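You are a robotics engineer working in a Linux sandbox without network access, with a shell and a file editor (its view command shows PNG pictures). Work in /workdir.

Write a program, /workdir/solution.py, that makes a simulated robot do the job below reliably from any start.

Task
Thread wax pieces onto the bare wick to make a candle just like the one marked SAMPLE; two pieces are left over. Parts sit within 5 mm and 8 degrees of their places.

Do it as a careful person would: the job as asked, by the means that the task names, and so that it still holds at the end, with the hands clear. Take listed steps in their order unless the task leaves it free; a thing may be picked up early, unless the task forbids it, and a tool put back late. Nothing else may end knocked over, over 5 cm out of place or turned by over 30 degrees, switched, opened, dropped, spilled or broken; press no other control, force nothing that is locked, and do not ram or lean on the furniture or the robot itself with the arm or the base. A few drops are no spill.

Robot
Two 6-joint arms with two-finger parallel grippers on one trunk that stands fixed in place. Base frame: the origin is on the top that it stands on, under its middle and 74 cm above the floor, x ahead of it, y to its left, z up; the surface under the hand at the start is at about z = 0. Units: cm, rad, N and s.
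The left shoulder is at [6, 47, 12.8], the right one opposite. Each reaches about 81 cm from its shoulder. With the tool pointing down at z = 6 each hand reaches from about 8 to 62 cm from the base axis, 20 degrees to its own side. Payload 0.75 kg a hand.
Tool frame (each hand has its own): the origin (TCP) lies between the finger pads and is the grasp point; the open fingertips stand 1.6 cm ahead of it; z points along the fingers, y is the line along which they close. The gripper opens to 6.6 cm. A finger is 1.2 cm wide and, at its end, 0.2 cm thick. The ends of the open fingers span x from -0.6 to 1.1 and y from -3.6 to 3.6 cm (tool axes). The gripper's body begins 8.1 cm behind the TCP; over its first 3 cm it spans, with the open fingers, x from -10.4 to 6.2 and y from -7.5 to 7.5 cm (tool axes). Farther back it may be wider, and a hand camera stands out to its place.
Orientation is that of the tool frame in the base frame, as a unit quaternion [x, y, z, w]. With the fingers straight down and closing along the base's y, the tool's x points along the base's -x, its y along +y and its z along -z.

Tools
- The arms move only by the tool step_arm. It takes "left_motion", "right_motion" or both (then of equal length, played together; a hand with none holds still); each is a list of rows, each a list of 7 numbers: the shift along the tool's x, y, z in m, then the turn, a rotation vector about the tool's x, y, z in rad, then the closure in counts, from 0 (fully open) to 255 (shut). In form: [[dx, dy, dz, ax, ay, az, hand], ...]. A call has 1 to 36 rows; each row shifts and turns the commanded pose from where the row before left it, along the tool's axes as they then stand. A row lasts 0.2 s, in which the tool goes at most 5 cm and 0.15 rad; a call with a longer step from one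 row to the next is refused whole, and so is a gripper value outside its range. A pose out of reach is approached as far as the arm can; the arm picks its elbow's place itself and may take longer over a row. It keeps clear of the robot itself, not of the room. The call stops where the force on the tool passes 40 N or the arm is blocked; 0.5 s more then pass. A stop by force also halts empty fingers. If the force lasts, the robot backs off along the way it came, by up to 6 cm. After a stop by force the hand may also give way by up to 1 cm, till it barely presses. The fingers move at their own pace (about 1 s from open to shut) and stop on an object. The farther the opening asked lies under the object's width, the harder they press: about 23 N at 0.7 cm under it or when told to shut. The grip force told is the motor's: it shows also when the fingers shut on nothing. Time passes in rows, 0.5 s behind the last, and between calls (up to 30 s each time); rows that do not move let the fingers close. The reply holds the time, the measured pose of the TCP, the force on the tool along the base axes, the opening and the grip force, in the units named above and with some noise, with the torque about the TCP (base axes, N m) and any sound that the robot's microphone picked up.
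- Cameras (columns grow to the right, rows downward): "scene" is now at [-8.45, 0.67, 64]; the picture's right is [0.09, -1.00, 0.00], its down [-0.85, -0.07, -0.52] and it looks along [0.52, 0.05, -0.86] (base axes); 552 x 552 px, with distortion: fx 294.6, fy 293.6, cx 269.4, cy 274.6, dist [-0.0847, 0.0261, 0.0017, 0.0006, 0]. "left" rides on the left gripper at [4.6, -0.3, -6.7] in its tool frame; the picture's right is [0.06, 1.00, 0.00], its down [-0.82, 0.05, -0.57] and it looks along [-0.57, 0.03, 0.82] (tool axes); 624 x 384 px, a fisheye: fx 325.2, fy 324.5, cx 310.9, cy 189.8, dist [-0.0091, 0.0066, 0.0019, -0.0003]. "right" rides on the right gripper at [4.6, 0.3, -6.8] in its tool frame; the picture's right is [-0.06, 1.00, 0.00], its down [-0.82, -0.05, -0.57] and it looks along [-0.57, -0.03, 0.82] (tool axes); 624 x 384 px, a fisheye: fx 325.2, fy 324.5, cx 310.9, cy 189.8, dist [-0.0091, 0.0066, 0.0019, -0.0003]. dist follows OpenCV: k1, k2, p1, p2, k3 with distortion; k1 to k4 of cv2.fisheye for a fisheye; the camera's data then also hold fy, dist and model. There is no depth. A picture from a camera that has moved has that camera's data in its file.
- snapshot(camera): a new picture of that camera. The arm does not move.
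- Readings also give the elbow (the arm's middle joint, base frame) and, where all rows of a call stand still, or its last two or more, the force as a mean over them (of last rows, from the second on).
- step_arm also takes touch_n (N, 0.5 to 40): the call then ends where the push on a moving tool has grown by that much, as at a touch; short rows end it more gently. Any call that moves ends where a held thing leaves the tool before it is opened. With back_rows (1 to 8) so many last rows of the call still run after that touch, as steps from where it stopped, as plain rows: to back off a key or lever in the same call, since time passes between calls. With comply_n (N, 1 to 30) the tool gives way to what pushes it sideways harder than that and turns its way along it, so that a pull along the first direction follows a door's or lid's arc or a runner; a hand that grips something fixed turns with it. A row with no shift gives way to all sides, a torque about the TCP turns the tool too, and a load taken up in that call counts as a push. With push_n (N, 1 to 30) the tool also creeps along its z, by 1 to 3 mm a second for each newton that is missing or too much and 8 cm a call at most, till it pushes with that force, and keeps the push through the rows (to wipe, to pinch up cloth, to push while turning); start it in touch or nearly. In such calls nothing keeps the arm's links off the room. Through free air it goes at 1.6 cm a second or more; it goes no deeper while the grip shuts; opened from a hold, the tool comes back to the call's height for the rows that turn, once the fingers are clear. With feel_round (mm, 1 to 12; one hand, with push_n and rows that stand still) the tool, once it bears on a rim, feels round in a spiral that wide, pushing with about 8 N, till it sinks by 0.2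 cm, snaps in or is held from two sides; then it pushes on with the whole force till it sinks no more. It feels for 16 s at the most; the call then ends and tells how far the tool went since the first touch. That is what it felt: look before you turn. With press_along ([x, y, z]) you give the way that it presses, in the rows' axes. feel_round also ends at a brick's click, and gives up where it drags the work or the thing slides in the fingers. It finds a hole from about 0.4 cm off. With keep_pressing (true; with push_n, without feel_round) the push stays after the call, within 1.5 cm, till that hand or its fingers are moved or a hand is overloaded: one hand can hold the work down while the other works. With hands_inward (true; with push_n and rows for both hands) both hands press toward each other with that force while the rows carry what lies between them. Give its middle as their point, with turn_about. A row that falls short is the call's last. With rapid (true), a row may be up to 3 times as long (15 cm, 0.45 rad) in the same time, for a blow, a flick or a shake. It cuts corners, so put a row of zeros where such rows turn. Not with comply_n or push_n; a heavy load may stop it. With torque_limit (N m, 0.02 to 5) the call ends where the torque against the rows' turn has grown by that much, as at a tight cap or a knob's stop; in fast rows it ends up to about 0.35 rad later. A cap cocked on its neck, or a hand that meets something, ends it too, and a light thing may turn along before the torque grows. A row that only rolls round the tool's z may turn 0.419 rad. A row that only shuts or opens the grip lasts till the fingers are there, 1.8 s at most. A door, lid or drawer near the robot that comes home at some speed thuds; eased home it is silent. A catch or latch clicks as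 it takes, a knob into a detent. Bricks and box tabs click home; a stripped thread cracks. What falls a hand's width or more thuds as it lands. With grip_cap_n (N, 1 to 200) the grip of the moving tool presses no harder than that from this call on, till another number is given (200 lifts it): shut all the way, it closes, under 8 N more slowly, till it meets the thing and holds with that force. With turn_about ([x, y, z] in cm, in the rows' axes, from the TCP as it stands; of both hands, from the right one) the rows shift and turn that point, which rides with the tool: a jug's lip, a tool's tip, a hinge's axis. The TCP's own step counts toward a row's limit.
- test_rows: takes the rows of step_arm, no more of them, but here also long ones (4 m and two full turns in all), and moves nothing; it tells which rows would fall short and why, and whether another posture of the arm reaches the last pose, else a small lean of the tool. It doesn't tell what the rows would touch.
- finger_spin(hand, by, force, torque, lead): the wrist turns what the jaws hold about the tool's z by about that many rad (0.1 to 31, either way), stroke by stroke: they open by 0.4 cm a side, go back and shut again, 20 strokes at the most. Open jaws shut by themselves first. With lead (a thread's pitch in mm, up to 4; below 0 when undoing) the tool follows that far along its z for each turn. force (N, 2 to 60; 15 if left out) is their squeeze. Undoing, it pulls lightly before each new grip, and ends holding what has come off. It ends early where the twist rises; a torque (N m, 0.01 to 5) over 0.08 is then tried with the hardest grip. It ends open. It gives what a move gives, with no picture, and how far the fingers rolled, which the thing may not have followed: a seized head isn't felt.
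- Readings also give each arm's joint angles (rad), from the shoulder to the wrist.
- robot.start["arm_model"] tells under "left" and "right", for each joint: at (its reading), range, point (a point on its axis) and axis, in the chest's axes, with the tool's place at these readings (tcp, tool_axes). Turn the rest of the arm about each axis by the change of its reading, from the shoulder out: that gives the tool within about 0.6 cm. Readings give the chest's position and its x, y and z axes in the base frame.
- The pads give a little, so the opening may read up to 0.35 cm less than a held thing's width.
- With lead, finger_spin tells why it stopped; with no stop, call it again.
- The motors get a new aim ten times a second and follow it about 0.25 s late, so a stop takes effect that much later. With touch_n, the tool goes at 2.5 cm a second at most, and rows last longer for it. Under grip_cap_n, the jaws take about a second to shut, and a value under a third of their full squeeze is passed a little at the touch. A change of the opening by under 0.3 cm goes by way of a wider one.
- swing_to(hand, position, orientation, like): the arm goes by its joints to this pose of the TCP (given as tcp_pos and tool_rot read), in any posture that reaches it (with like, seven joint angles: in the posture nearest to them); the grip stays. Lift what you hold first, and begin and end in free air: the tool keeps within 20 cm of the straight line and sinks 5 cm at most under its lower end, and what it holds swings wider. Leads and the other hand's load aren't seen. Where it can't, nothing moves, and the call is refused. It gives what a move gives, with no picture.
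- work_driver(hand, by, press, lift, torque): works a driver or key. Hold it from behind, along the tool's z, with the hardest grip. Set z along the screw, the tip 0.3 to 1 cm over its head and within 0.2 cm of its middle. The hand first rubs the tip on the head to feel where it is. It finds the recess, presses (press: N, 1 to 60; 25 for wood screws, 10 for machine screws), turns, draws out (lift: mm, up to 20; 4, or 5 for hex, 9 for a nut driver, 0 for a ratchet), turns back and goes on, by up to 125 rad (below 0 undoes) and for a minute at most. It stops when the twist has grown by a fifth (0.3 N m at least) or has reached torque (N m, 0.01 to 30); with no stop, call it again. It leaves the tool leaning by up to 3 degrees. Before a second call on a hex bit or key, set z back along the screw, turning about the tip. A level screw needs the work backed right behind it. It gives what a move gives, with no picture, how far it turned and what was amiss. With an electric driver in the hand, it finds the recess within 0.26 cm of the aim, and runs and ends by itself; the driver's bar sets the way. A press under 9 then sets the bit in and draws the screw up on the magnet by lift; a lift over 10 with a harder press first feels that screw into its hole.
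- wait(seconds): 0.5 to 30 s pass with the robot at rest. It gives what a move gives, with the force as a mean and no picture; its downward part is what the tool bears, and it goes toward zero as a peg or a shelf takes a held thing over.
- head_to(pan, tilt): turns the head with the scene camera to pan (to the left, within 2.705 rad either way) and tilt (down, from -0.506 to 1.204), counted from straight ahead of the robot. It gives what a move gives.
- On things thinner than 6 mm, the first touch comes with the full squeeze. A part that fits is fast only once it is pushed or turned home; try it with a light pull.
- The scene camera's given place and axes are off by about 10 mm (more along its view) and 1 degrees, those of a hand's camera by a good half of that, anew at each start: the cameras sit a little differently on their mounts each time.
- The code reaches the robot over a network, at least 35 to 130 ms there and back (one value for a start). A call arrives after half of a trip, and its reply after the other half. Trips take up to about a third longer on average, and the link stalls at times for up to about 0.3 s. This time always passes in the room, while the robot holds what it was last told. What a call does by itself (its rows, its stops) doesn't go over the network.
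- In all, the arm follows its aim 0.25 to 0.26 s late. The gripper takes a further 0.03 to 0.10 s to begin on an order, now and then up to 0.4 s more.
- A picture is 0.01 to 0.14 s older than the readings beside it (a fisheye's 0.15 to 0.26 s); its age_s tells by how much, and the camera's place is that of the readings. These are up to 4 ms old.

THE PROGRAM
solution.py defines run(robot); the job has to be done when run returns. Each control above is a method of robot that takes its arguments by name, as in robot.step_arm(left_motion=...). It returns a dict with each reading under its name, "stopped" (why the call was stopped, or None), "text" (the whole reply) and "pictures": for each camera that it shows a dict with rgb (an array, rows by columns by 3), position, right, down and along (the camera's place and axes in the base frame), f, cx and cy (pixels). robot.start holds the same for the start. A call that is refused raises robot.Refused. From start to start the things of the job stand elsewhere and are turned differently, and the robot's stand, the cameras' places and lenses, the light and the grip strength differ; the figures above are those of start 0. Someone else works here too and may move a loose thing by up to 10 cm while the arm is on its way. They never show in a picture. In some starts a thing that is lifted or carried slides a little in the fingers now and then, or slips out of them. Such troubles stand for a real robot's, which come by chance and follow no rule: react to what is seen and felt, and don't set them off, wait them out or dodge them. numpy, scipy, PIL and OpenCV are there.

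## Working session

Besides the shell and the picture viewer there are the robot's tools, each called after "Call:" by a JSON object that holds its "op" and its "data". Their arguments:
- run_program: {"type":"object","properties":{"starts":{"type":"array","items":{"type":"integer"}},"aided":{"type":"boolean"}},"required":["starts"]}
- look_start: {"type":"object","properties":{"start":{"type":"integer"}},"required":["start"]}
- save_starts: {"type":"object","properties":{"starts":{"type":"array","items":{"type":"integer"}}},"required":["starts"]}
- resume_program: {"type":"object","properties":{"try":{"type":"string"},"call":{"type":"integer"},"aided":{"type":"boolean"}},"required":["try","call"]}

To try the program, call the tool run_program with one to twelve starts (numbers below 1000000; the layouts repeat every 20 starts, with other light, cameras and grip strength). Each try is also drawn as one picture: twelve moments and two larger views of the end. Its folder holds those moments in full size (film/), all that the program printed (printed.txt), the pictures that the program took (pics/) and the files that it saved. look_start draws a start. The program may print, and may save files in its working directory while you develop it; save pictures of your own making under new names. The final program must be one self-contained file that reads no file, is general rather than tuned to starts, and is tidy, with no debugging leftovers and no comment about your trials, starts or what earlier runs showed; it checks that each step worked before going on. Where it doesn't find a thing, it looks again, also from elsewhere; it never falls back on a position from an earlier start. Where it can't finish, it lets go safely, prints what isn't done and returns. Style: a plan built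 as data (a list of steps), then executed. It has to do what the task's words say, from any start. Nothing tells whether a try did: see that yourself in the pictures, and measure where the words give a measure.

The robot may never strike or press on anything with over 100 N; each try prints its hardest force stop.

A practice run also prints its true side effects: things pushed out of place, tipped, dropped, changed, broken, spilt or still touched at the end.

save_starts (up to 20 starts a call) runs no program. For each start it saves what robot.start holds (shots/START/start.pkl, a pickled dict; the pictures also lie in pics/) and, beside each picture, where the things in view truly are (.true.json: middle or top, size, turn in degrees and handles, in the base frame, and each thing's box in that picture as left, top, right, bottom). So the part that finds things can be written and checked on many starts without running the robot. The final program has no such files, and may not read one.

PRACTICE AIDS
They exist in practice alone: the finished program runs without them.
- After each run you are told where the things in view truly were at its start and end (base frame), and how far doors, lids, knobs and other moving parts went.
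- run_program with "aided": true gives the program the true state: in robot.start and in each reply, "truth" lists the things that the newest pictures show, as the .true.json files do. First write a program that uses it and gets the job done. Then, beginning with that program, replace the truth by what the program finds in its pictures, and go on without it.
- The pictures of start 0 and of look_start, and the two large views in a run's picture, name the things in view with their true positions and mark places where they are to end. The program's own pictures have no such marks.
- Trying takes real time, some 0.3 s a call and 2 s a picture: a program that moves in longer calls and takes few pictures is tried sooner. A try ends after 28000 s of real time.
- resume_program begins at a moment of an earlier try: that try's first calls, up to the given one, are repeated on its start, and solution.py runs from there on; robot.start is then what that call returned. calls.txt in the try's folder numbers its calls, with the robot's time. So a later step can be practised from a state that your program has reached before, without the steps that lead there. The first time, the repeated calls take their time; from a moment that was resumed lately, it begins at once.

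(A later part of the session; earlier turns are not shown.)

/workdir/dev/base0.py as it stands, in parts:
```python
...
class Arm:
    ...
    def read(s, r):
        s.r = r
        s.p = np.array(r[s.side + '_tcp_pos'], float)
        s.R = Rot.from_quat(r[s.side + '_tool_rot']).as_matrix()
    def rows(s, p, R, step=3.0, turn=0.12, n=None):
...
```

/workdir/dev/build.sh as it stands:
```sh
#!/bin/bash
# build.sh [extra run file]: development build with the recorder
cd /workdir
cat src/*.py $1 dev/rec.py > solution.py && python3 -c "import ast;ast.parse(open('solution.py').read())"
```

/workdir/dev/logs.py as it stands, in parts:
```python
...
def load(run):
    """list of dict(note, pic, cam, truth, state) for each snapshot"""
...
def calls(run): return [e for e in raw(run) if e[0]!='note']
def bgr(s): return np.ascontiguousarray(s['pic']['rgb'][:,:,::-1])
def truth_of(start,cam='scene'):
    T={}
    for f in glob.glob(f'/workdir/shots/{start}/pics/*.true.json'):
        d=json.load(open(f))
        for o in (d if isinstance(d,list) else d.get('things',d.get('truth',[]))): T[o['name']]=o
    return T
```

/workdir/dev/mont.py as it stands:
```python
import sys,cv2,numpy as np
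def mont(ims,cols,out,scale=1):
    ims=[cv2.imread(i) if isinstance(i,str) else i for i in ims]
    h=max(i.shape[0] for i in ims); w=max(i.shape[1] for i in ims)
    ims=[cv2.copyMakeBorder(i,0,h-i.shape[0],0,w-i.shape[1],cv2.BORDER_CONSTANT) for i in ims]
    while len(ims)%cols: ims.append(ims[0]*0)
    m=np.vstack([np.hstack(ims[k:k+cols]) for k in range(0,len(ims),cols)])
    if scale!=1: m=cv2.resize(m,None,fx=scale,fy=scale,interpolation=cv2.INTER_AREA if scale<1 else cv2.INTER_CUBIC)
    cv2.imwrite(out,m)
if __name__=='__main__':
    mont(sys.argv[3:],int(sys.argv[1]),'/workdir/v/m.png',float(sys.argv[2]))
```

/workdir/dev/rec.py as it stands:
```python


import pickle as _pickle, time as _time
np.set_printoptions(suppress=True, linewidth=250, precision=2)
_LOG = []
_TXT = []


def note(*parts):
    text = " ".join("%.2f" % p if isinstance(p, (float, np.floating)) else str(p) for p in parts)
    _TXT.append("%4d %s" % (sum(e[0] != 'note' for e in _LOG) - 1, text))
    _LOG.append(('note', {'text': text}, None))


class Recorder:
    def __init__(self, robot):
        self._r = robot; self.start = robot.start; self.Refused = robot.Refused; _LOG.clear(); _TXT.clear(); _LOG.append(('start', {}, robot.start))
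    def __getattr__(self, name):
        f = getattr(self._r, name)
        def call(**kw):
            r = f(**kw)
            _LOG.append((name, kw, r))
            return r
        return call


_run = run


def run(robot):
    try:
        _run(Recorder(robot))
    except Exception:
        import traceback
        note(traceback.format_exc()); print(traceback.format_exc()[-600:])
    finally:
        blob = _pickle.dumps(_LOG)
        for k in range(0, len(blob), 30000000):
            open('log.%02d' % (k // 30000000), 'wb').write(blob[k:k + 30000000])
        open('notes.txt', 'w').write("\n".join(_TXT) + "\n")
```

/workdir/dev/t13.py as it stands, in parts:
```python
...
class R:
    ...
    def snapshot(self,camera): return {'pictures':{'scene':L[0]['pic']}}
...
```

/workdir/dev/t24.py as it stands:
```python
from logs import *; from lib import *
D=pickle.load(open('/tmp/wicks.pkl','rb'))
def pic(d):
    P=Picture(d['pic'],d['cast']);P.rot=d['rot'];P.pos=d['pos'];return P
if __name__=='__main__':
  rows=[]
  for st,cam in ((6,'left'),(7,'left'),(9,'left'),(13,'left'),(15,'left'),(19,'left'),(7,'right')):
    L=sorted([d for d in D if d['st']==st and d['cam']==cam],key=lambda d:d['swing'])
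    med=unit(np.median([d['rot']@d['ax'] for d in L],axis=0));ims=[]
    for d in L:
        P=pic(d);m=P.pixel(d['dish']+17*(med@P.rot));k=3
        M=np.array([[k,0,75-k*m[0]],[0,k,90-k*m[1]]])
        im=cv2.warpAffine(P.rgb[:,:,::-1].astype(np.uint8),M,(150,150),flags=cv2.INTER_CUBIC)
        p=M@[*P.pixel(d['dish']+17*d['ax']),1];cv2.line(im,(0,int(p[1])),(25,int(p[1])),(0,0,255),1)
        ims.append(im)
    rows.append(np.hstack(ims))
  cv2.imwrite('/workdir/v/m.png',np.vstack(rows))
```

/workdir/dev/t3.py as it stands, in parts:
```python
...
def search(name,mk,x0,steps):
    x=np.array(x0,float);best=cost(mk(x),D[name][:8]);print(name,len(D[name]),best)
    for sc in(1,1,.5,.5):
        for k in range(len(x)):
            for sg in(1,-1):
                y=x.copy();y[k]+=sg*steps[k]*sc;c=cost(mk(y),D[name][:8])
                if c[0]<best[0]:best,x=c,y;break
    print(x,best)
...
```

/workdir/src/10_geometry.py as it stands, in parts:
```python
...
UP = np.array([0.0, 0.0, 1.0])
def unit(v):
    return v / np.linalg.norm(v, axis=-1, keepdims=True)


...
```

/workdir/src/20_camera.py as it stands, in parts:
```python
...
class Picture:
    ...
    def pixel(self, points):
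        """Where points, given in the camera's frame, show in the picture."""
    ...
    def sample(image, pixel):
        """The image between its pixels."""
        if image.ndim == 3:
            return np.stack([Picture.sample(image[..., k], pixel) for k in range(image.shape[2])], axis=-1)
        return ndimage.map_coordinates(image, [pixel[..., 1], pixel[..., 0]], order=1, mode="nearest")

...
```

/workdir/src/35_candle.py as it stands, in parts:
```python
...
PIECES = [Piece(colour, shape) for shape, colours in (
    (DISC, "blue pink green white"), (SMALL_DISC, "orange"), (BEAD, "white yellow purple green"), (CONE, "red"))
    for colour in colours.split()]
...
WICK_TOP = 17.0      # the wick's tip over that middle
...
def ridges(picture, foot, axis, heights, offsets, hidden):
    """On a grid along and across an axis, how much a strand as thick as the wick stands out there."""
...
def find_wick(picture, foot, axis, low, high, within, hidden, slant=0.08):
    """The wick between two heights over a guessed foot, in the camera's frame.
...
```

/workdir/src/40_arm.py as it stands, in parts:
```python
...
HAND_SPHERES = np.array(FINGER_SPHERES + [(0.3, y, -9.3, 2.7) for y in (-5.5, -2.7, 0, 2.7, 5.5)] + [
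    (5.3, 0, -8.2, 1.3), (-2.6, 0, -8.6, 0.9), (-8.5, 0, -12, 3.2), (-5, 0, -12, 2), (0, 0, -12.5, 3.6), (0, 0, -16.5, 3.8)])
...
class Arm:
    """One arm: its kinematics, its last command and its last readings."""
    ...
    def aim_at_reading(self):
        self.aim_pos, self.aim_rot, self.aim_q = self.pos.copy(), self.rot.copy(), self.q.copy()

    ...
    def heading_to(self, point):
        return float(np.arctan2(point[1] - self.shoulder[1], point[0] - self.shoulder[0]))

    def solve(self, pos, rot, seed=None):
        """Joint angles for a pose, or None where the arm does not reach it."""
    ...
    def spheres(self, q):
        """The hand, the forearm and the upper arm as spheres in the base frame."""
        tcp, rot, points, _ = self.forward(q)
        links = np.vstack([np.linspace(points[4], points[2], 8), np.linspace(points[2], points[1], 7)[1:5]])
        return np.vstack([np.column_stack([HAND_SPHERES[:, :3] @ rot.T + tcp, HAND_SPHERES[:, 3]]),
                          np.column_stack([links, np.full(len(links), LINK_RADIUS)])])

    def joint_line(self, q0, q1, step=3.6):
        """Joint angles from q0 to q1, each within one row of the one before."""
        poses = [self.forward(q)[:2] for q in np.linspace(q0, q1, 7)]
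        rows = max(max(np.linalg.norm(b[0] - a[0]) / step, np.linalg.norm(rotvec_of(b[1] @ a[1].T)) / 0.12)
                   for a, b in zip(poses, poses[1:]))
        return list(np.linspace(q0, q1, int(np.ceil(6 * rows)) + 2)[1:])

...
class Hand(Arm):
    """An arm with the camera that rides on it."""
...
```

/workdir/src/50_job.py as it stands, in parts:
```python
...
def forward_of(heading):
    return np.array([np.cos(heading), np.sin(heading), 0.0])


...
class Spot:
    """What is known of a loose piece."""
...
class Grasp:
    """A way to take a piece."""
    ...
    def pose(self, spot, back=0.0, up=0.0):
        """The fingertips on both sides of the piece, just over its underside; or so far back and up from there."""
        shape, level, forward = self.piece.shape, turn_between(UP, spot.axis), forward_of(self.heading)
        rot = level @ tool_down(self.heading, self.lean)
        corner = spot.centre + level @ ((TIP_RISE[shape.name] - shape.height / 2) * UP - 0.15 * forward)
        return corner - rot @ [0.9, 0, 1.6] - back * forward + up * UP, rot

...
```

View /workdir/v/m.png

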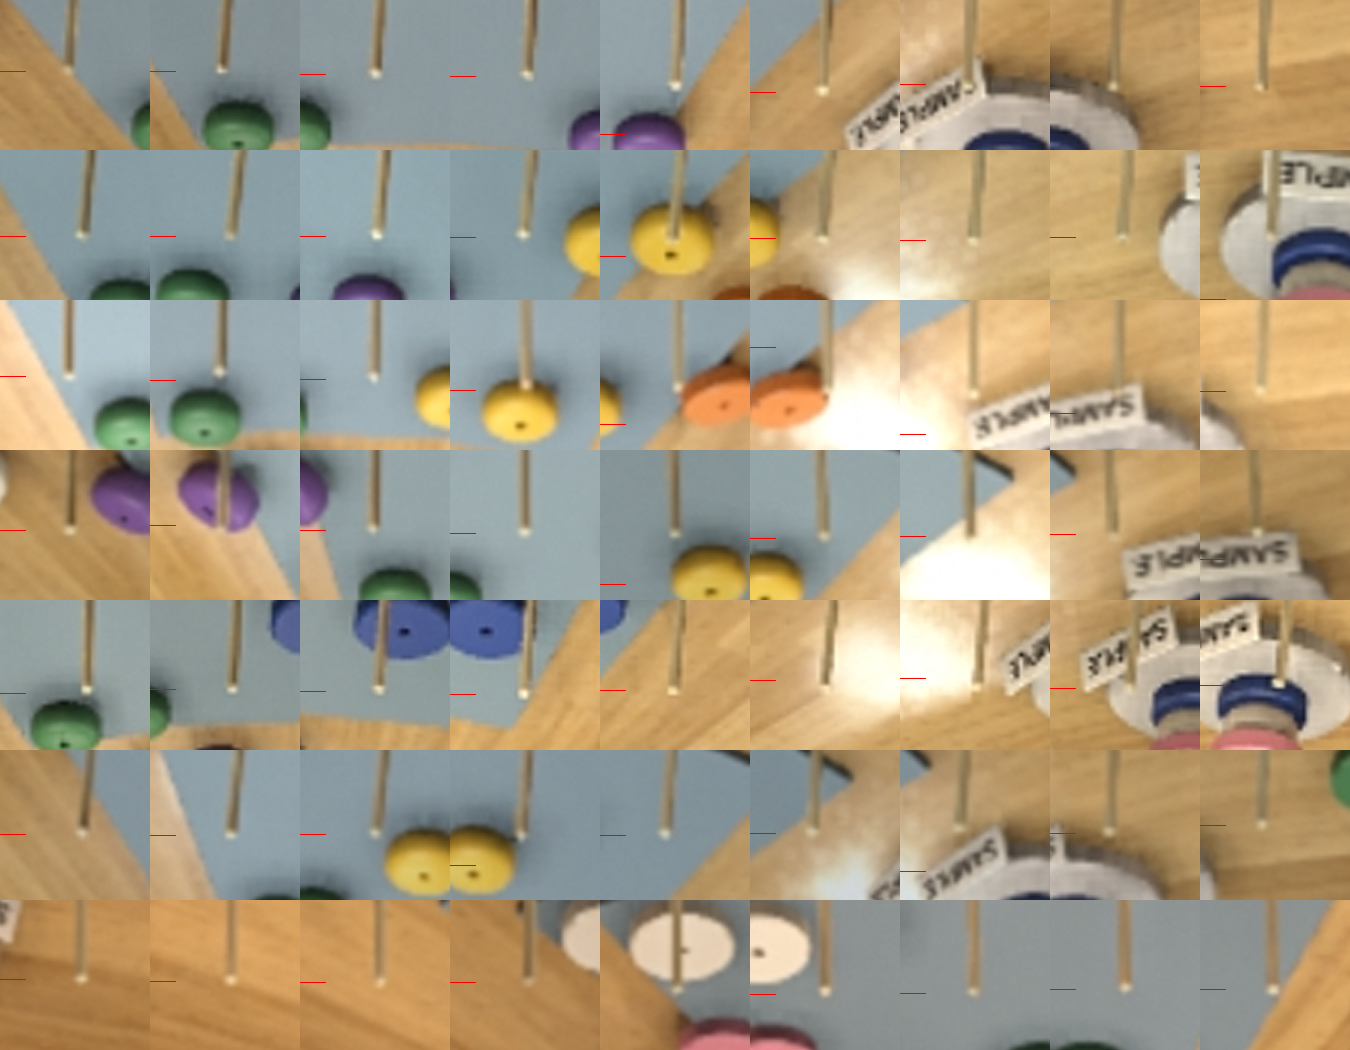

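```bash
cd /workdir/dev && cat > t25.py <<'E'
from t24 import *
import itertools,os
def prep(d):
    P=pic(d);foot=d['dish'];axis=UP@P.rot
    nothing=np.zeros(P.light.shape,np.float32)
    normal,plain=find_wick(P,foot,axis,0.9,WICK_TOP-0.8,1.6,nothing)
    start,axis=foot-normal*(normal@foot),unit(axis-normal*(normal@axis))
    hs=np.arange(WICK_TOP-7,WICK_TOP+2.5,0.04)
    rid,side=ridges(P,start,axis,hs,np.arange(-0.06,0.07,0.03),nothing)
    offs=np.arange(-0.45,0.451,0.03)
    strip=P.sample(P.root,P.pixel(start+hs[:,None,None]*axis+offs[:,None]*side))
    return dict(hs=hs,rid=rid,strip=strip,start=start,axis=axis,foot=foot,rot=P.rot)
def to_axis(p,h):
    ray=unit(p['start']+h*p['axis']);foot=p['foot']
    tip=ray*(ray@foot-np.sqrt(max(WICK_TOP**2-np.sum(np.cross(ray,foot)**2),0)))
    return p['rot']@unit(tip-foot)
if not os.path.exists('/tmp/prep.pkl'): pickle.dump([prep(d) for d in D],open('/tmp/prep.pkl','wb'))
PP=pickle.load(open('/tmp/prep.pkl','rb'))
def errors(f):
    H=[f(p) for p in PP];A=np.array([to_axis(p,h) for p,h in zip(PP,H)]);E=np.zeros(len(D))
    for key in {(d['st'],d['cam']) for d in D}:
        idx=[i for i,d in enumerate(D) if (d['st'],d['cam'])==key];sw=np.array([D[i]['swing'] for i in idx])/48
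        X=np.column_stack([sw**0,sw,sw**2]);w=np.ones(len(idx))
        r=np.linalg.norm(A[idx,:2]-np.median(A[idx,:2],0),axis=1);w=1/(1+(r/0.03)**2)
        for _ in range(20):
            c=np.linalg.lstsq(X*w[:,None],A[idx,:2]*w[:,None],rcond=None)[0];r=np.linalg.norm(A[idx,:2]-X@c,axis=1);w=1/(1+(r/0.012)**2)
        E[idx]=np.degrees(r)
    return E,H
def old(p):
    hs=p['hs'];m=(hs>=13)&(hs<19);t=np.cumsum(p['rid'].max(1)[m]-0.65);return hs[m][np.argmax(t-np.minimum.accumulate(t))]-0.15
def make(core=2,s1=1.0,k=1.0,bias=0.3,sh=0.6,lo=11,hi=14.5):
    def f(p):
        hs=p['hs'];S=ndimage.gaussian_filter1d(p['strip'][:,15-core:16+core],1.0,axis=0)
        w=np.median(S[(hs>lo)&(hs<hi)],axis=0);dv=S-w;u=unit(w)
        dv=dv-sh*u*np.sum(dv*u,axis=2,keepdims=True)
        unlike=np.tanh(np.sqrt(np.mean(np.sum(dv**2,axis=2),axis=1))/s1)
        m=(hs>=13)&(hs<19.3);t=np.cumsum((p['rid'].max(1)-bias-k*unlike)[m])
        return hs[m][np.argmax(t-np.minimum.accumulate(t))]-0.1
    return f
def show(n,f):
    E,H=errors(f);print(n,'>0.7: %d >1.3: %d >2.5: %d  median %.2f'%((E>0.7).sum(),(E>1.3).sum(),(E>2.5).sum(),np.median(E)));return E,H
if __name__=='__main__':
    show('old',old)
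    for core,s1,k,bias,sh in itertools.product((1,3),(1.0,2.0),(0.7,1.4),(0.15,0.4),(0.6,0.85)):
        show((core,s1,k,bias,sh),make(core,s1,k,bias,sh))
E
time python3 t25.py
```

```text
old >0.7: 30 >1.3: 20 >2.5: 13  median 0.20
(1, 1.0, 0.7, 0.15, 0.6) >0.7: 27 >1.3: 14 >2.5: 7  median 0.18
(1, 1.0, 0.7, 0.15, 0.85) >0.7: 22 >1.3: 15 >2.5: 9  median 0.20
(1, 1.0, 0.7, 0.4, 0.6) >0.7: 31 >1.3: 11 >2.5: 4  median 0.24
(1, 1.0, 0.7, 0.4, 0.85) >0.7: 35 >1.3: 18 >2.5: 5  median 0.20
(1, 1.0, 1.4, 0.15, 0.6) >0.7: 37 >1.3: 26 >2.5: 18  median 0.23
(1, 1.0, 1.4, 0.15, 0.85) >0.7: 40 >1.3: 27 >2.5: 14  median 0.26
(1, 1.0, 1.4, 0.4, 0.6) >0.7: 63 >1.3: 51 >2.5: 44  median 0.29
(1, 1.0, 1.4, 0.4, 0.85) >0.7: 53 >1.3: 42 >2.5: 37  median 0.24
(1, 2.0, 0.7, 0.15, 0.6) >0.7: 33 >1.3: 20 >2.5: 14  median 0.20
(1, 2.0, 0.7, 0.15, 0.85) >0.7: 34 >1.3: 26 >2.5: 15  median 0.22
(1, 2.0, 0.7, 0.4, 0.6) >0.7: 28 >1.3: 11 >2.5: 2  median 0.21
(1, 2.0, 0.7, 0.4, 0.85) >0.7: 26 >1.3: 14 >2.5: 5  median 0.21
(1, 2.0, 1.4, 0.15, 0.6) >0.7: 35 >1.3: 16 >2.5: 3  median 0.22
(1, 2.0, 1.4, 0.15, 0.85) >0.7: 39 >1.3: 14 >2.5: 4  median 0.22
(1, 2.0, 1.4, 0.4, 0.6) >0.7: 25 >1.3: 15 >2.5: 8  median 0.23
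(1, 2.0, 1.4, 0.4, 0.85) >0.7: 37 >1.3: 21 >2.5: 8  median 0.21
(3, 1.0, 0.7, 0.15, 0.6) >0.7: 28 >1.3: 14 >2.5: 7  median 0.20
(3, 1.0, 0.7, 0.15, 0.85) >0.7: 22 >1.3: 17 >2.5: 10  median 0.21
(3, 1.0, 0.7, 0.4, 0.6) >0.7: 33 >1.3: 20 >2.5: 6  median 0.23
(3, 1.0, 0.7, 0.4, 0.85) >0.7: 33 >1.3: 22 >2.5: 6  median 0.20
(3, 1.0, 1.4, 0.15, 0.6) >0.7: 42 >1.3: 34 >2.5: 29  median 0.25
(3, 1.0, 1.4, 0.15, 0.85) >0.7: 50 >1.3: 35 >2.5: 22  median 0.25
(3, 1.0, 1.4, 0.4, 0.6) >0.7: 70 >1.3: 64 >2.5: 49  median 0.31
(3, 1.0, 1.4, 0.4, 0.85) >0.7: 60 >1.3: 50 >2.5: 47  median 0.24
(3, 2.0, 0.7, 0.15, 0.6) >0.7: 33 >1.3: 22 >2.5: 15  median 0.20
(3, 2.0, 0.7, 0.15, 0.85) >0.7: 34 >1.3: 24 >2.5: 15  median 0.22
(3, 2.0, 0.7, 0.4, 0.6) >0.7: 25 >1.3: 10 >2.5: 2  median 0.21
(3, 2.0, 0.7, 0.4, 0.85) >0.7: 25 >1.3: 13 >2.5: 6  median 0.22
(3, 2.0, 1.4, 0.15, 0.6) >0.7: 31 >1.3: 15 >2.5: 3  median 0.21
(3, 2.0, 1.4, 0.15, 0.85) >0.7: 31 >1.3: 16 >2.5: 4  median 0.21
(3, 2.0, 1.4, 0.4, 0.6) >0.7: 33 >1.3: 21 >2.5: 15  median 0.24
(3, 2.0, 1.4, 0.4, 0.85) >0.7: 38 >1.3: 24 >2.5: 12  median 0.21
real	0m10.598s
user	0m10.311s
sys	0m0.411s
```

```bash
cd /workdir/dev && cat > t26.py <<'E'
from logs import *; from lib import *
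import lib
st=pickle.load(open('/workdir/shots/5/start.pkl','rb'))
class R: start=st
h=Hand(R,'left');print(h.limits.T,h.points)
p=PIECES[1]
for r in (10,11.4,13,15,18,21):
    c=np.r_[h.shoulder[:2]+r*forward_of(-0.26)[:2],0.75];spot=Spot(c,UP,np.zeros(36));print('r',r)
    for lean in (0,14,28,40,55):
        row=''
        for swing in range(0,181,15):
            g=Grasp(p,h,h.heading_to(c)+np.radians(swing),np.radians(lean));q=h.solve(*g.pose(spot))
            if q is None: row+='      -    ';continue
            S=h.spheres(q);row+=' %4.2f/%4.1f '%(q[2],(np.linalg.norm(S[:len(HAND_SPHERES),:2]-h.shoulder[:2],axis=1)-S[:len(HAND_SPHERES),3]).min())
        print('%3d'%lean,row)
E
python3 t26.py; grep -n "pink" ../runs/011_start5/notes.txt | sed -n 8,16p | cut -c1-150; python3 - <<'E'
import sys;sys.path.insert(0,'/workdir/dev')
from logs import *
C=calls('011_start5')
seen=set()
for i,(n,kw,r) in enumerate(C):
    if n=='test_rows' and 95<i<109: print(i,r['text'][:330])
L=load('011_start5');s=[s for s in L if s['cam']=='scene'][-1];cv2.imwrite('/workdir/v/m.png',cv2.resize(bgr(s),None,fx=1.6,fy=1.6))
E
```

```text
[[-3.05 -1.82  0.03 -3.05 -1.83 -3.05]
 [ 3.05  1.22  3.11  3.05  2.2   3.05]] [[ 6.   46.99  8.  ]
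 [ 6.   46.99 12.8 ]
 [12.98 41.08 41.99]
 [28.25 28.16 41.61]
 [35.87 21.7  41.42]
 [35.7  21.85 30.95]]
r 10
  0  2.87/ 4.1  2.87/ 4.4  2.87/ 5.2  2.88/ 5.0  2.88/ 3.6  2.89/ 2.5  2.89/ 1.8  2.89/ 2.0  2.90/ 2.8  2.90/ 4.0  2.91/ 1.8  2.91/-0.6       -    
 14  3.00/ 1.9  3.00/ 2.6  2.98/ 3.3  2.96/ 2.4  2.93/ 1.5  2.90/ 1.5  2.87/ 2.3  2.85/ 3.6  2.82/ 4.6  2.80/ 4.0  2.79/ 2.6  2.78/ 1.5       -    
 28       -          -     3.06/ 1.3  3.00/ 0.1  2.94/ 0.5  2.88/ 2.0  2.82/ 3.8  2.77/ 4.9  2.73/ 5.9  2.69/ 5.6  2.66/ 5.3       -          -    
 40       -          -          -     2.99/-1.1  2.91/ 0.9  2.83/ 3.1  2.76/ 4.5  2.69/ 5.6  2.64/ 6.7  2.59/ 7.5       -          -          -    
 55       -          -          -          -     2.84/ 2.2  2.75/ 3.9  2.67/ 4.9  2.59/ 6.1  2.53/ 6.8       -          -          -          -    
r 11.4
  0  2.83/ 5.5  2.83/ 5.8  2.84/ 6.5  2.84/ 6.2  2.84/ 4.8  2.85/ 3.8  2.85/ 3.2  2.86/ 3.4  2.86/ 4.1  2.87/ 4.9  2.87/ 2.5  2.87/ 0.2       -    
 14  2.97/ 3.3  2.97/ 3.9  2.95/ 4.6  2.93/ 3.7  2.90/ 2.9  2.87/ 2.9  2.84/ 3.6  2.81/ 4.8  2.78/ 6.0  2.76/ 5.2  2.75/ 3.9  2.74/ 2.9       -    
 28       -          -     3.04/ 2.2  2.98/ 1.5  2.92/ 1.8  2.85/ 3.1  2.79/ 4.9  2.74/ 6.2  2.69/ 7.2  2.65/ 7.0  2.62/ 6.7       -          -    
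 40       -          -          -     2.99/ 0.2  2.90/ 1.8  2.81/ 4.0  2.73/ 5.9  2.66/ 6.8  2.60/ 8.0  2.55/ 8.8  2.51/ 9.7       -          -    
 55       -          -          -     2.93/-0.1  2.83/ 2.6  2.73/ 5.2  2.64/ 6.2  2.56/ 7.4  2.49/ 8.2  2.43/ 9.0       -          -          -    
r 13
  0  2.79/ 7.1  2.79/ 7.4  2.79/ 8.0  2.79/ 7.6  2.80/ 6.3  2.80/ 5.3  2.81/ 4.8  2.82/ 4.9  2.82/ 5.7  2.82/ 6.0  2.83/ 3.6  2.83/ 1.5       -    
 14  2.94/ 4.9  2.93/ 5.4  2.92/ 6.2  2.89/ 5.2  2.86/ 4.5  2.83/ 4.5  2.80/ 5.1  2.77/ 6.3  2.74/ 7.5  2.71/ 6.6  2.70/ 5.4  2.69/ 4.5       -    
 28       -     3.06/ 2.0  3.02/ 3.5  2.96/ 3.1  2.89/ 3.3  2.82/ 4.5  2.75/ 6.2  2.69/ 7.8  2.64/ 8.7  2.60/ 8.6  2.57/ 8.3       -          -    
 40       -          -          -     2.97/ 1.8  2.87/ 3.1  2.78/ 5.1  2.69/ 7.4  2.62/ 8.4  2.55/ 9.5  2.50/10.3  2.46/11.2       -          -    
 55       -          -          -     2.93/ 1.0  2.82/ 3.5  2.71/ 6.2  2.61/ 7.7  2.52/ 8.8  2.44/ 9.8  2.38/10.5       -          -          -    
r 15
  0  2.73/ 9.1  2.73/ 9.4  2.73/10.0  2.74/ 9.5  2.74/ 8.2  2.75/ 7.3  2.75/ 6.8  2.76/ 6.9  2.76/ 7.6  2.77/ 7.5  2.77/ 5.2  2.77/ 3.3       -    
 14  2.89/ 6.9  2.88/ 7.3  2.86/ 8.2  2.84/ 7.1  2.81/ 6.5  2.77/ 6.4  2.74/ 7.1  2.71/ 8.2  2.68/ 9.5  2.65/ 8.5  2.63/ 7.3  2.62/ 6.4       -    
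 28  3.05/ 3.3  3.03/ 3.9  2.98/ 5.3  2.92/ 5.1  2.84/ 5.3  2.77/ 6.3  2.70/ 7.9  2.63/ 9.7  2.58/10.6  2.53/10.6  2.50/10.3       -          -    
 40       -          -     3.05/ 3.9  2.94/ 3.7  2.84/ 4.8  2.74/ 6.7  2.65/ 8.9  2.56/10.3  2.49/11.4  2.43/12.3  2.39/13.1       -          -    
 55       -          -     3.05/ 2.0  2.92/ 2.7  2.79/ 4.9  2.67/ 7.5  2.56/ 9.6  2.46/10.7  2.38/11.7  2.31/12.5       -          -          -    
r 18
  0  2.64/12.1  2.64/12.4  2.64/12.9  2.64/12.3  2.65/11.1  2.65/10.2  2.66/ 9.8  2.67/ 9.9  2.67/10.5  2.68/10.0  2.68/ 7.8  2.68/ 6.2       -    
 14  2.80/ 9.9  2.80/10.3  2.78/11.1  2.75/10.1  2.72/ 9.5  2.69/ 9.4  2.65/10.0  2.61/11.0  2.58/12.4  2.56/11.3  2.54/10.2  2.53/ 9.4       -    
 28  2.97/ 6.3  2.96/ 6.8  2.91/ 8.1  2.84/ 8.1  2.77/ 8.3  2.69/ 9.2  2.61/10.7  2.54/12.5  2.48/13.5  2.43/13.6  2.40/13.3       -          -    
 40       -          -     3.00/ 6.3  2.89/ 6.7  2.78/ 7.6  2.67/ 9.4  2.56/11.5  2.47/13.2  2.39/14.3  2.33/15.2  2.28/16.1       -          -    
 55       -          -     3.03/ 5.0  2.89/ 5.6  2.75/ 7.4  2.61/ 9.9  2.49/12.5  2.38/13.6  2.28/14.7  2.20/15.4  2.14/16.3       -          -    
r 21
  0  2.54/15.1  2.54/15.3  2.54/15.9  2.55/15.2  2.55/14.1  2.56/13.2  2.56/12.8  2.57/12.9  2.58/13.5  2.58/12.7  2.59/10.6  2.59/ 9.1       -    
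 14  2.71/12.9  2.71/13.2  2.69/14.0  2.66/13.0  2.63/12.5  2.59/12.4  2.55/13.0  2.52/13.9  2.48/15.3  2.46/14.3  2.44/13.1  2.42/12.4       -    
 28  2.89/ 9.3  2.87/ 9.8  2.83/10.9  2.76/11.1  2.68/11.2  2.60/12.1  2.52/13.5  2.45/15.2  2.38/16.5  2.33/16.6  2.29/16.3  2.26/16.1       -    
 40       -     3.01/ 6.9  2.92/ 8.9  2.82/ 9.7  2.70/10.5  2.59/12.1  2.48/14.2  2.38/16.1  2.29/17.2  2.22/18.2  2.17/19.0       -          -    
 55       -          -     2.99/ 7.3  2.84/ 8.5  2.69/10.1  2.54/12.4  2.41/15.1  2.28/16.5  2.18/17.7  2.09/18.4  2.02/19.2       -          -    
101:  88 survey ['green disc [19. 24.]', 'green bead [ 21. -22.]', 'orange small disc [ 22. -34.]', 'pink disc [27. 42.]', 'purple bead [ 42. -24.]', 
102:  88 == reach_for pink disc
108:  94 TROUBLE reach_for the pink disc is not where it was
109:  94 == get_clear pink disc
111:  95 == find pink disc
113:  96 survey ['green disc [19. 24.]', 'green bead [ 21. -22.]', 'orange small disc [ 22. -34.]', 'pink disc [18. 43.]', 'purple bead [ 42. -24.]', 
114:  96 == reach_for pink disc
145: 108 TROUBLE reach_for no hand gets at the pink disc
146: 108 == get_clear pink disc
97 left hand would fall short: row 12, 13 (row 12: the arm would meet the robot's body; short by 1.8 cm and 0.0 rad; no clear posture reaches the last pose from here; it does with the tool turned by [-0.175, 0.332, 0.367] rad about the base axes)
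98 left hand would fall short: row 12, 13 (row 12: the arm would meet the robot's body; short by 0.7 cm and 0.0 rad; another posture of the arm reaches the last pose)
99 left hand would fall short: row 12, 13 (row 12: the arm would meet the robot's body; short by 2.0 cm and 0.0 rad; no clear posture reaches the last pose from here)
100 left hand would fall short: row 12, 13 (row 12: the arm would meet the robot's body; short by 0.8 cm and 0.0 rad; no clear posture reaches the last pose from here; it does with the tool turned by [0.192, 0.105, -0.157] rad about the base axes)
101 left hand would fall short: row 12, 13 (row 12: the arm would meet the robot's body; short by 1.5 cm and 0.0 rad; no clear posture reaches the last pose from here; it does with the tool turned by [0.052, 0.244, -0.087] rad about the base axes)
102 left hand would fall short: row 11, 12 (row 11: the arm would meet the robot's body; short by 2.3 cm and 0.0 rad; no clear posture reaches the last pose from here)
103 left hand would fall short: row 12, 13 (row 12: the arm would meet the robot's body; short by 2.0 cm and 0.0 rad; no clear posture reaches the last pose from here; it does with the tool turned by [0.279, 0.244, -0.384] rad about the base axes)
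104 left hand would fall short: row 12, 13 (row 12: the arm would meet the robot's body; short by 3.1 cm and 0.0 rad; no clear posture reaches the last pose from here)
105 left hand would fall short: row 11, 12 (row 11: the arm would meet the robot's body; short by 3.4 cm and 0.0 rad; no clear posture reaches the last pose from here)
106 left hand would fall short: row 11, 12 (row 11: the arm would meet the robot's body; short by 2.7 cm and 0.0 rad; no clear posture reaches the last pose from here; it does with the tool turned by [-0.035, 0.471, -0.227] rad about the base axes)
107 left hand would fall short: row 11, 12 (row 11: the arm would meet the robot's body; short by 3.2 cm and 0.0 rad; no clear posture reaches the last pose from here)
108 left hand would fall short: row 10, 11, 12 (row 10: the arm would meet the robot's body; short by 1.0 cm and 0.0 rad; no clear posture reaches the last pose from here)
```

View /workdir/v/m.png

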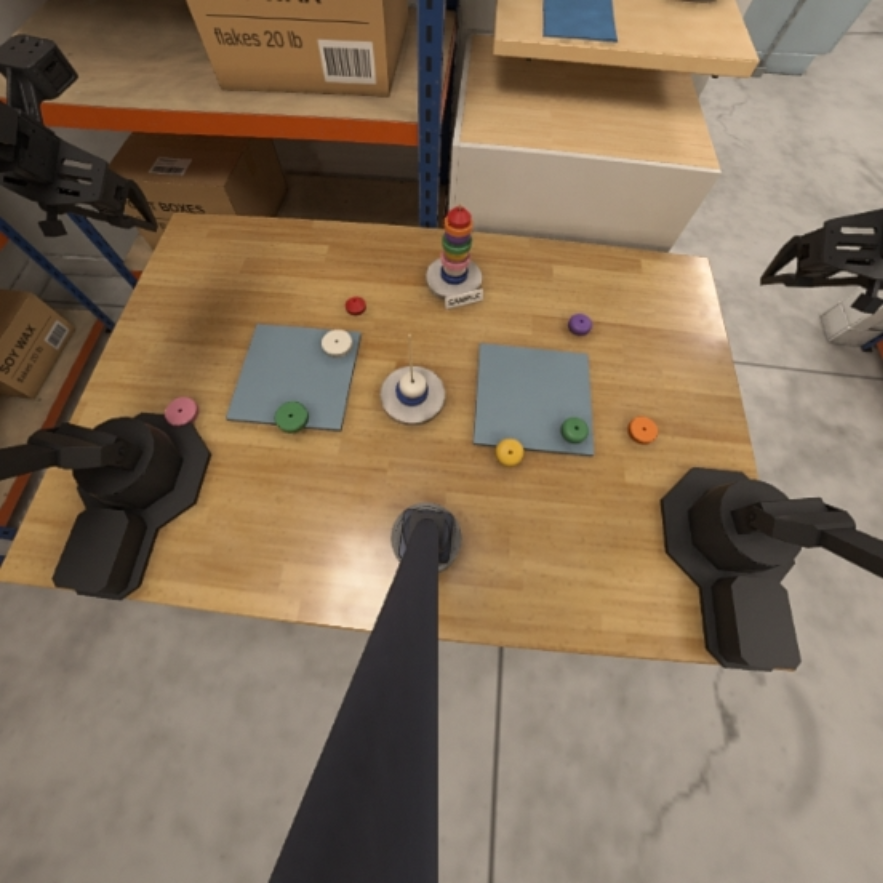

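```bash
cd /workdir && cat > dev/e8.py <<'E'


def run(robot):
    import re
    first = robot.snapshot(camera="scene")
    T = {o['name']: o for o in first['truth']}
    print(T.get('pink wax disc'))
    import pickle
    st = pickle.loads(bytes.fromhex(START))
    class R: start = st
    R.start['pictures'] = {}
    h = Arm(R, 'left'); h.robot = robot; h.read(robot.start); h.aim_at_reading()
    p = PIECES[1]
    for c in ([17.0, 44.1, 0.75], [18.5, 43.7, 0.75], [15, 38.5, 0.75], [8.5, 0.5, 0.75], [3, 8, 0.75]):
        c = np.array(c); spot = Spot(c, UP, np.zeros(36)); print(c)
        for lean in (0, 14, 28, 42):
            row = ''
            for swing in range(-165, 166, 30):
                g = Grasp(p, h, h.heading_to(c) + np.radians(swing), np.radians(lean))
                q = h.solve(*g.pose(spot)); qa = None if q is None else h.solve(*g.pose(spot, 0, 20), q)
                if qa is None:
                    row += '   -  '; continue
                path = h.joint_line(h.aim_q, qa)[::-3][::-1] + [h.solve(*g.pose(spot, 0, u), q) for u in (12, 6, 3, 0)]
                if any(x is None for x in path):
                    row += '   ?  '; continue
                t = robot.test_rows(left_motion=h.rows(path))['text']
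                m = re.search(r'row (\d+): .*?short by ([\d.]+) cm', t)
                row += '  ok  ' if 'fall short' not in t else ' %d:%s' % (len(path) - int(m.group(1)), m.group(2))
            print('%3d' % lean, row)
E
python3 - <<'E'
import pickle
st=pickle.load(open('/workdir/shots/5/start.pkl','rb'))
import json,numpy as np
d={k:v for k,v in st.items() if k!='pictures' and k!='truth'}
d=json.loads(json.dumps(d,default=lambda o:o.tolist()))
open('/workdir/dev/e8.py','a').write('\n\nSTART = "%s"\n'%pickle.dumps(d,protocol=2).hex())
E
dev/build.sh dev/e8.py
cd dev && python3 - <<'E'
from logs import *
rng=np.random.default_rng(0);P=[]
for k in range(20):
    for n,o in truth_of(k).items():
        if 'wax' in n and 'board' not in n and n not in('white wax disc','green wax bead'): P.append(o['centre'][:2])
P=np.array(P);print(len(P),P.min(0),P.max(0))
ds=lambda Q:np.minimum(np.linalg.norm(Q-[6,47],axis=-1),np.linalg.norm(Q-[6,-47],axis=-1))
print(np.sort(ds(P))[:8].round(1),np.sort(np.linalg.norm(P,axis=1))[:12].round(1))
a=rng.uniform(0,7,(500,1));r=rng.uniform(5,10,(500,1,1));Q=P+r*np.stack([np.cos(a),np.sin(a)],-1)
print([(t,(ds(Q)<t).mean().round(3)) for t in (10,12,14,16)],[(t,(np.linalg.norm(Q,axis=-1)<t).mean().round(3)) for t in (5,7,9,11)],(Q[...,0]<-5).mean(),(np.abs(Q[...,1])>48).mean())
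E
```

```text
160 [ -4.1 -42.8] [50.1 42.7]
[14.5 16.  17.  17.7 17.8 17.9 18.3 18.7] [ 9.1  9.3 10.3 10.6 10.7 11.4 11.9 11.9 12.3 12.5 13.7 13.8]
[(10, np.float64(0.003)), (12, np.float64(0.009)), (14, np.float64(0.019)), (16, np.float64(0.035))] [(5, np.float64(0.006)), (7, np.float64(0.013)), (9, np.float64(0.023)), (11, np.float64(0.039))] 0.0078125 0.007625
```

Call:
{"op": "resume_program", "data": {"try": "011_start5", "call": 95, "aided": true}}

```text
start 5: the program ran to its end; ended at 186 s after 207 calls; force stops 0; side effects: none; picture: runs/014_start5/film.png
truly, at the start (base frame, cm): wick dish middle [24.1, 5.0, 8.9], turned -87.0 degrees; blue wax disc middle [37.9, 3.9, 0.8], turned -63.0 degrees; white wax bead middle [25.5, 17.2, 2.0], turned -90.0 degrees; pink wax disc middle [26.0, 42.7, 0.8], turned -46.0 degrees; yellow wax bead middle [15.2, -11.8, 1.6], turned -53.0 degrees; green wax disc middle [17.6, 24.3, 1.7], turned -29.0 degrees; purple wax bead middle [42.8, -24.6, 1.1], turned 74.0 degrees; orange wax disc middle [22.0, -34.7, 0.8], turned -38.0 degrees; red wax cone middle [42.7, 18.1, 1.1], turned -2.0 degrees; white wax disc middle [32.9, 19.6, 1.7], turned -90.0 degrees; colour board middle [26.5, -16.0, 0.5], turned -90.0 degrees; wax board middle [26.5, 26.0, 0.5], turned -90.0 degrees; green wax bead middle [20.1, -22.4, 2.0], turned -90.0 degrees; sample candle middle [51.0, -0.2, 8.9], turned -66.0 degrees
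truly, at the end (base frame, cm): wick dish middle [24.2, 4.9, 8.9], turned -87.0 degrees; blue wax disc middle [24.2, 4.9, 2.6], turned -52.0 degrees; white wax bead middle [24.3, 4.8, 4.4], turned -164.0 degrees; pink wax disc middle [17.0, 44.1, 0.8], turned -42.0 degrees; yellow wax bead middle [15.2, -11.8, 1.6], turned -53.0 degrees; green wax disc middle [17.6, 24.3, 1.7], turned -29.0 degrees; purple wax bead middle [42.8, -24.6, 1.1], turned 74.0 degrees; orange wax disc middle [22.0, -34.7, 0.8], turned -38.0 degrees; red wax cone middle [42.7, 18.1, 1.1], turned -2.0 degrees; wax board middle [26.5, 26.0, 0.5], turned -90.0 degrees; green wax bead middle [20.1, -22.4, 2.0], turned -90.0 degrees; white wax disc middle [32.9, 19.6, 1.7], turned -90.0 degrees; colour board middle [26.5, -16.0, 0.5], turned -90.0 degrees
{'name': 'pink wax disc', 'centre': [17.0, 44.1, 0.8], 'size': [5.4, 5.4, 1.5], 'yaw': -42.0, 'tilt': 0, 'foot_top_z': [0.0, 1.5]}
[17.   44.1   0.75]
  0  2:2.5 2:2.5 2:2.5 2:2.5 2:2.4 2:2.4 2:1.4 2:2.6 2:2.5 2:2.5 2:2.2 2:2.4
 14  2:2.3 2:2.5 2:2.5 2:2.5 2:2.4 2:2.4 2:1.7 2:2.6 2:2.5 2:2.5 2:2.2 2:2.2
 28    -   2:2.5 2:2.5 2:2.5 2:4.5   -     -   2:5.1 2:2.9 2:2.5 2:2.3   -  
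 42    -   2:2.5 2:2.5 2:2.5 3:3.7   -     -   3:4.0 2:4.8 2:2.6 2:2.4   -  
[18.5  43.7   0.75]
  0  1:2.9 2:2.4 2:2.4 2:2.3 2:2.4 0:3.2 0:2.6 2:1.4 2:2.3 2:2.2 2:2.2 2:2.0
 14  0:1.5 2:2.1 2:2.4 2:2.3 2:2.4 1:3.1 1:2.1 2:1.6 2:2.3 2:2.2 2:2.2 2:0.7
 28    -   2:1.8 2:2.5 2:2.3 2:2.4 2:1.0 2:0.4 2:3.4 2:2.3 2:2.3 2:2.3   -  
 42    -   2:1.5 2:2.4 2:2.3 3:1.1   -     -   3:0.6 2:2.2 2:2.3 2:2.3   -  
[15.   38.5   0.75]
  0  2:2.2 2:2.3 2:2.3 2:2.4 2:2.3 0:2.7 1:2.6 2:2.4 2:2.4 2:2.3 2:2.3 2:2.0
 14  2:2.1 2:2.2 2:2.3 2:2.4 2:2.3 1:2.9 2:1.2 2:2.4 2:2.4 2:2.3 2:2.4 2:0.7
 28    -   2:2.3 2:2.3 2:2.4 2:2.7   -     -   2:3.9 2:2.4 2:2.4 2:2.4   -  
 42    -   2:2.3 2:2.3 2:2.4 3:2.1   -     -   3:2.5 2:2.3 2:2.4 2:2.4   -  
[8.5  0.5  0.75]
  0  1:2.4 1:1.0 3:0.6 2:5.4 1:1.1 1:2.3 1:1.8 0:0.4  ok    ok   0:0.9 1:1.6
 14  1:1.8 0:2.3 0:1.0 0:0.7 0:2.3 1:1.6 1:2.5 1:1.5 1:0.8 0:2.6 1:1.8 1:2.5
 28    -     -    ok    ok    ok   1:1.5 1:3.1 2:1.9 2:4.8 1:2.0   -     -  
 42    -     -    ok    ok    ok   1:1.4 2:0.6 3:3.5 3:7.7 4:0.6   -     -  
[3.   8.   0.75]
  0   ok   1:1.0 2:2.9 1:2.8 4:1.0 2:5.4 0:2.5 2:3.0 1:2.9 1:0.5  ok    ok  
 14  0:1.0 2:2.9 1:2.0 1:1.6 1:3.1 1:2.3  ok   1:1.6 2:4.0 1:3.0 0:1.9 1:3.3
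 28  3:4.1 2:2.8 1:2.0 1:1.2  ok    ok    ok   1:1.5 2:4.5 3:0.9 3:7.6 2:4.1
 42    -     -   1:1.9 1:1.0  ok    ok    ok   1:1.3 1:1.9 4:0.4   -     -
```

```bash
cd /workdir && python3 - <<'E'
s=open('dev/e8.py').read()
start=s[s.index('START = "'):]
open('dev/e9.py','w').write('''

def run(robot):
    import re, pickle
    st = pickle.loads(bytes.fromhex(START))
    class R: start = st
    h = Arm(R, 'left'); h.robot = robot; h.read(robot.start); h.aim_at_reading()
    p = PIECES[1]
    for grip, lean, swing in ((255, 0, 0), (0, 0, 0), (0, 14, 165), (0, 28, 150), (0, 28, -150), (0, 28, 120), (0, 28, -120), (0, 28, 90), (0, 28, -90), (0, 28, 60), (0, 28, -60), (0, 28, 30), (0, 28, 0), (40, 28, 150)):
        row = ''; h.grip = grip
        for d in (0, -15, -30, -45, -60, -75, -90):
            f = forward_of(np.radians(d)); g = Grasp(p, h, np.radians(d + swing), np.radians(lean))
            at = lambda r, up=0: g.pose(Spot(np.r_[h.shoulder[:2] + r * f[:2], 0.75], UP, None), 0, up)
            qa = h.solve(*at(22, 20))
            if qa is None:
                row += '   -  '; continue
            path = h.joint_line(h.aim_q, qa)[::-3][::-1] + [h.solve(*at(22), qa)]
            n = len(path); rs = list(np.arange(21, 10.9, -1.0))
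            for r in rs:
                q = h.solve(*at(r), path[-1])
                if q is None: break
                path.append(q)
            t = robot.test_rows(left_motion=h.rows(path))['text']
            m = re.search(r'row (\\d+): .*?short by ([\\d.]+) cm', t)
            row += ' <%4.1f' % rs[len(path) - n - 1] if not m else ' %5.1f' % (21 - (int(m.group(1)) - 1 - n) + float(m.group(2)))
        print('%3d %3d %4d' % (grip, lean, swing), row)


'''+start)
E
dev/build.sh dev/e9.py; cd dev; python3 - <<'E'
from logs import *
for k in range(20):
    for n,o in truth_of(k).items():
        if 'wax' in n and 'board' not in n:
            c=np.array(o['centre'][:2]);v=c*[1,np.sign(c[1])]-[6,47]
            if np.linalg.norm(v)<18.5: print(k,n,c,np.linalg.norm(v).round(1),np.degrees(np.arctan2(v[1],v[0])).round())
E
```

```text
0 red wax cone [23.6 42.1] 18.3 -16.0
1 green wax bead [ 15.1 -32.4] 17.2 -58.0
2 blue wax disc [ 20.6 -36.6] 17.9 -35.0
2 green wax bead [ 13.2 -32.5] 16.2 -64.0
3 red wax cone [ 5.2 30. ] 17.0 -93.0
11 green wax disc [18.1 34.1] 17.7 -47.0
15 green wax disc [21.3 42.3] 16.0 -17.0
16 green wax disc [13.7 34.7] 14.5 -58.0
19 white wax bead [ 1.3 29.8] 17.8 -105.0
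```

Call:
{"op": "resume_program", "data": {"try": "011_start5", "call": 95, "aided": true}}

```text
start 5: the program ran to its end; ended at 180 s after 98 calls; force stops 0; side effects: none; picture: runs/015_start5/film.png
truly, at the start (base frame, cm): wick dish middle [24.1, 5.0, 8.9], turned -87.0 degrees; blue wax disc middle [37.9, 3.9, 0.8], turned -63.0 degrees; white wax bead middle [25.5, 17.2, 2.0], turned -90.0 degrees; pink wax disc middle [26.0, 42.7, 0.8], turned -46.0 degrees; yellow wax bead middle [15.2, -11.8, 1.6], turned -53.0 degrees; green wax disc middle [17.6, 24.3, 1.7], turned -29.0 degrees; purple wax bead middle [42.8, -24.6, 1.1], turned 74.0 degrees; orange wax disc middle [22.0, -34.7, 0.8], turned -38.0 degrees; red wax cone middle [42.7, 18.1, 1.1], turned -2.0 degrees; white wax disc middle [32.9, 19.6, 1.7], turned -90.0 degrees; colour board middle [26.5, -16.0, 0.5], turned -90.0 degrees; wax board middle [26.5, 26.0, 0.5], turned -90.0 degrees; green wax bead middle [20.1, -22.4, 2.0], turned -90.0 degrees; sample candle middle [51.0, -0.2, 8.9], turned -66.0 degrees
truly, at the end (base frame, cm): wick dish middle [24.2, 4.9, 8.9], turned -87.0 degrees; blue wax disc middle [24.2, 4.9, 2.6], turned -52.0 degrees; white wax bead middle [24.3, 4.8, 4.4], turned -164.0 degrees; pink wax disc middle [17.0, 44.1, 0.8], turned -42.0 degrees; yellow wax bead middle [15.2, -11.8, 1.6], turned -53.0 degrees; green wax disc middle [17.6, 24.3, 1.7], turned -29.0 degrees; purple wax bead middle [42.8, -24.6, 1.1], turned 74.0 degrees; orange wax disc middle [22.0, -34.7, 0.8], turned -38.0 degrees; red wax cone middle [42.7, 18.1, 1.1], turned -2.0 degrees; wax board middle [26.5, 26.0, 0.5], turned -90.0 degrees; green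 wax bead middle [20.1, -22.4, 2.0], turned -90.0 degrees; white wax disc middle [32.9, 19.6, 1.7], turned -90.0 degrees; colour board middle [26.5, -16.0, 0.5], turned -90.0 degrees
255   0    0   12.8  12.8  12.5  12.6  13.1  14.2  15.3
  0   0    0   12.8  12.8  12.5  12.6  13.1  14.2  15.3
  0  14  165   13.4  13.6  13.5  12.8  12.5  13.2  13.6
  0  28  150   13.2  13.5  13.4  12.6  12.3  13.1  13.5
  0  28 -150   13.5  12.9  12.8  13.4  13.5  13.1  12.5
  0  28  120   15.7  16.1  16.1  15.5  14.5  15.4  16.0
  0  28 -120   16.0  15.1  15.8  16.1  16.1  15.5  14.8
  0  28   90   18.0  18.1  17.7  17.4  16.9  17.8  18.3
  0  28  -90   18.1  17.6  17.4  17.9  18.0  17.8  17.1
  0  28   60   19.5  20.2  20.5  20.4  19.7  19.1  20.0
  0  28  -60   19.7  19.9  20.4  20.5  20.0  19.3  19.5
  0  28   30   19.1  19.0  18.6  19.0  19.0  18.6  19.1
  0  28    0   20.1  20.8  21.0  21.0  20.5  19.6  20.4
 40  28  150   13.2  13.5  13.4  12.6  12.3  13.1  13.5
```

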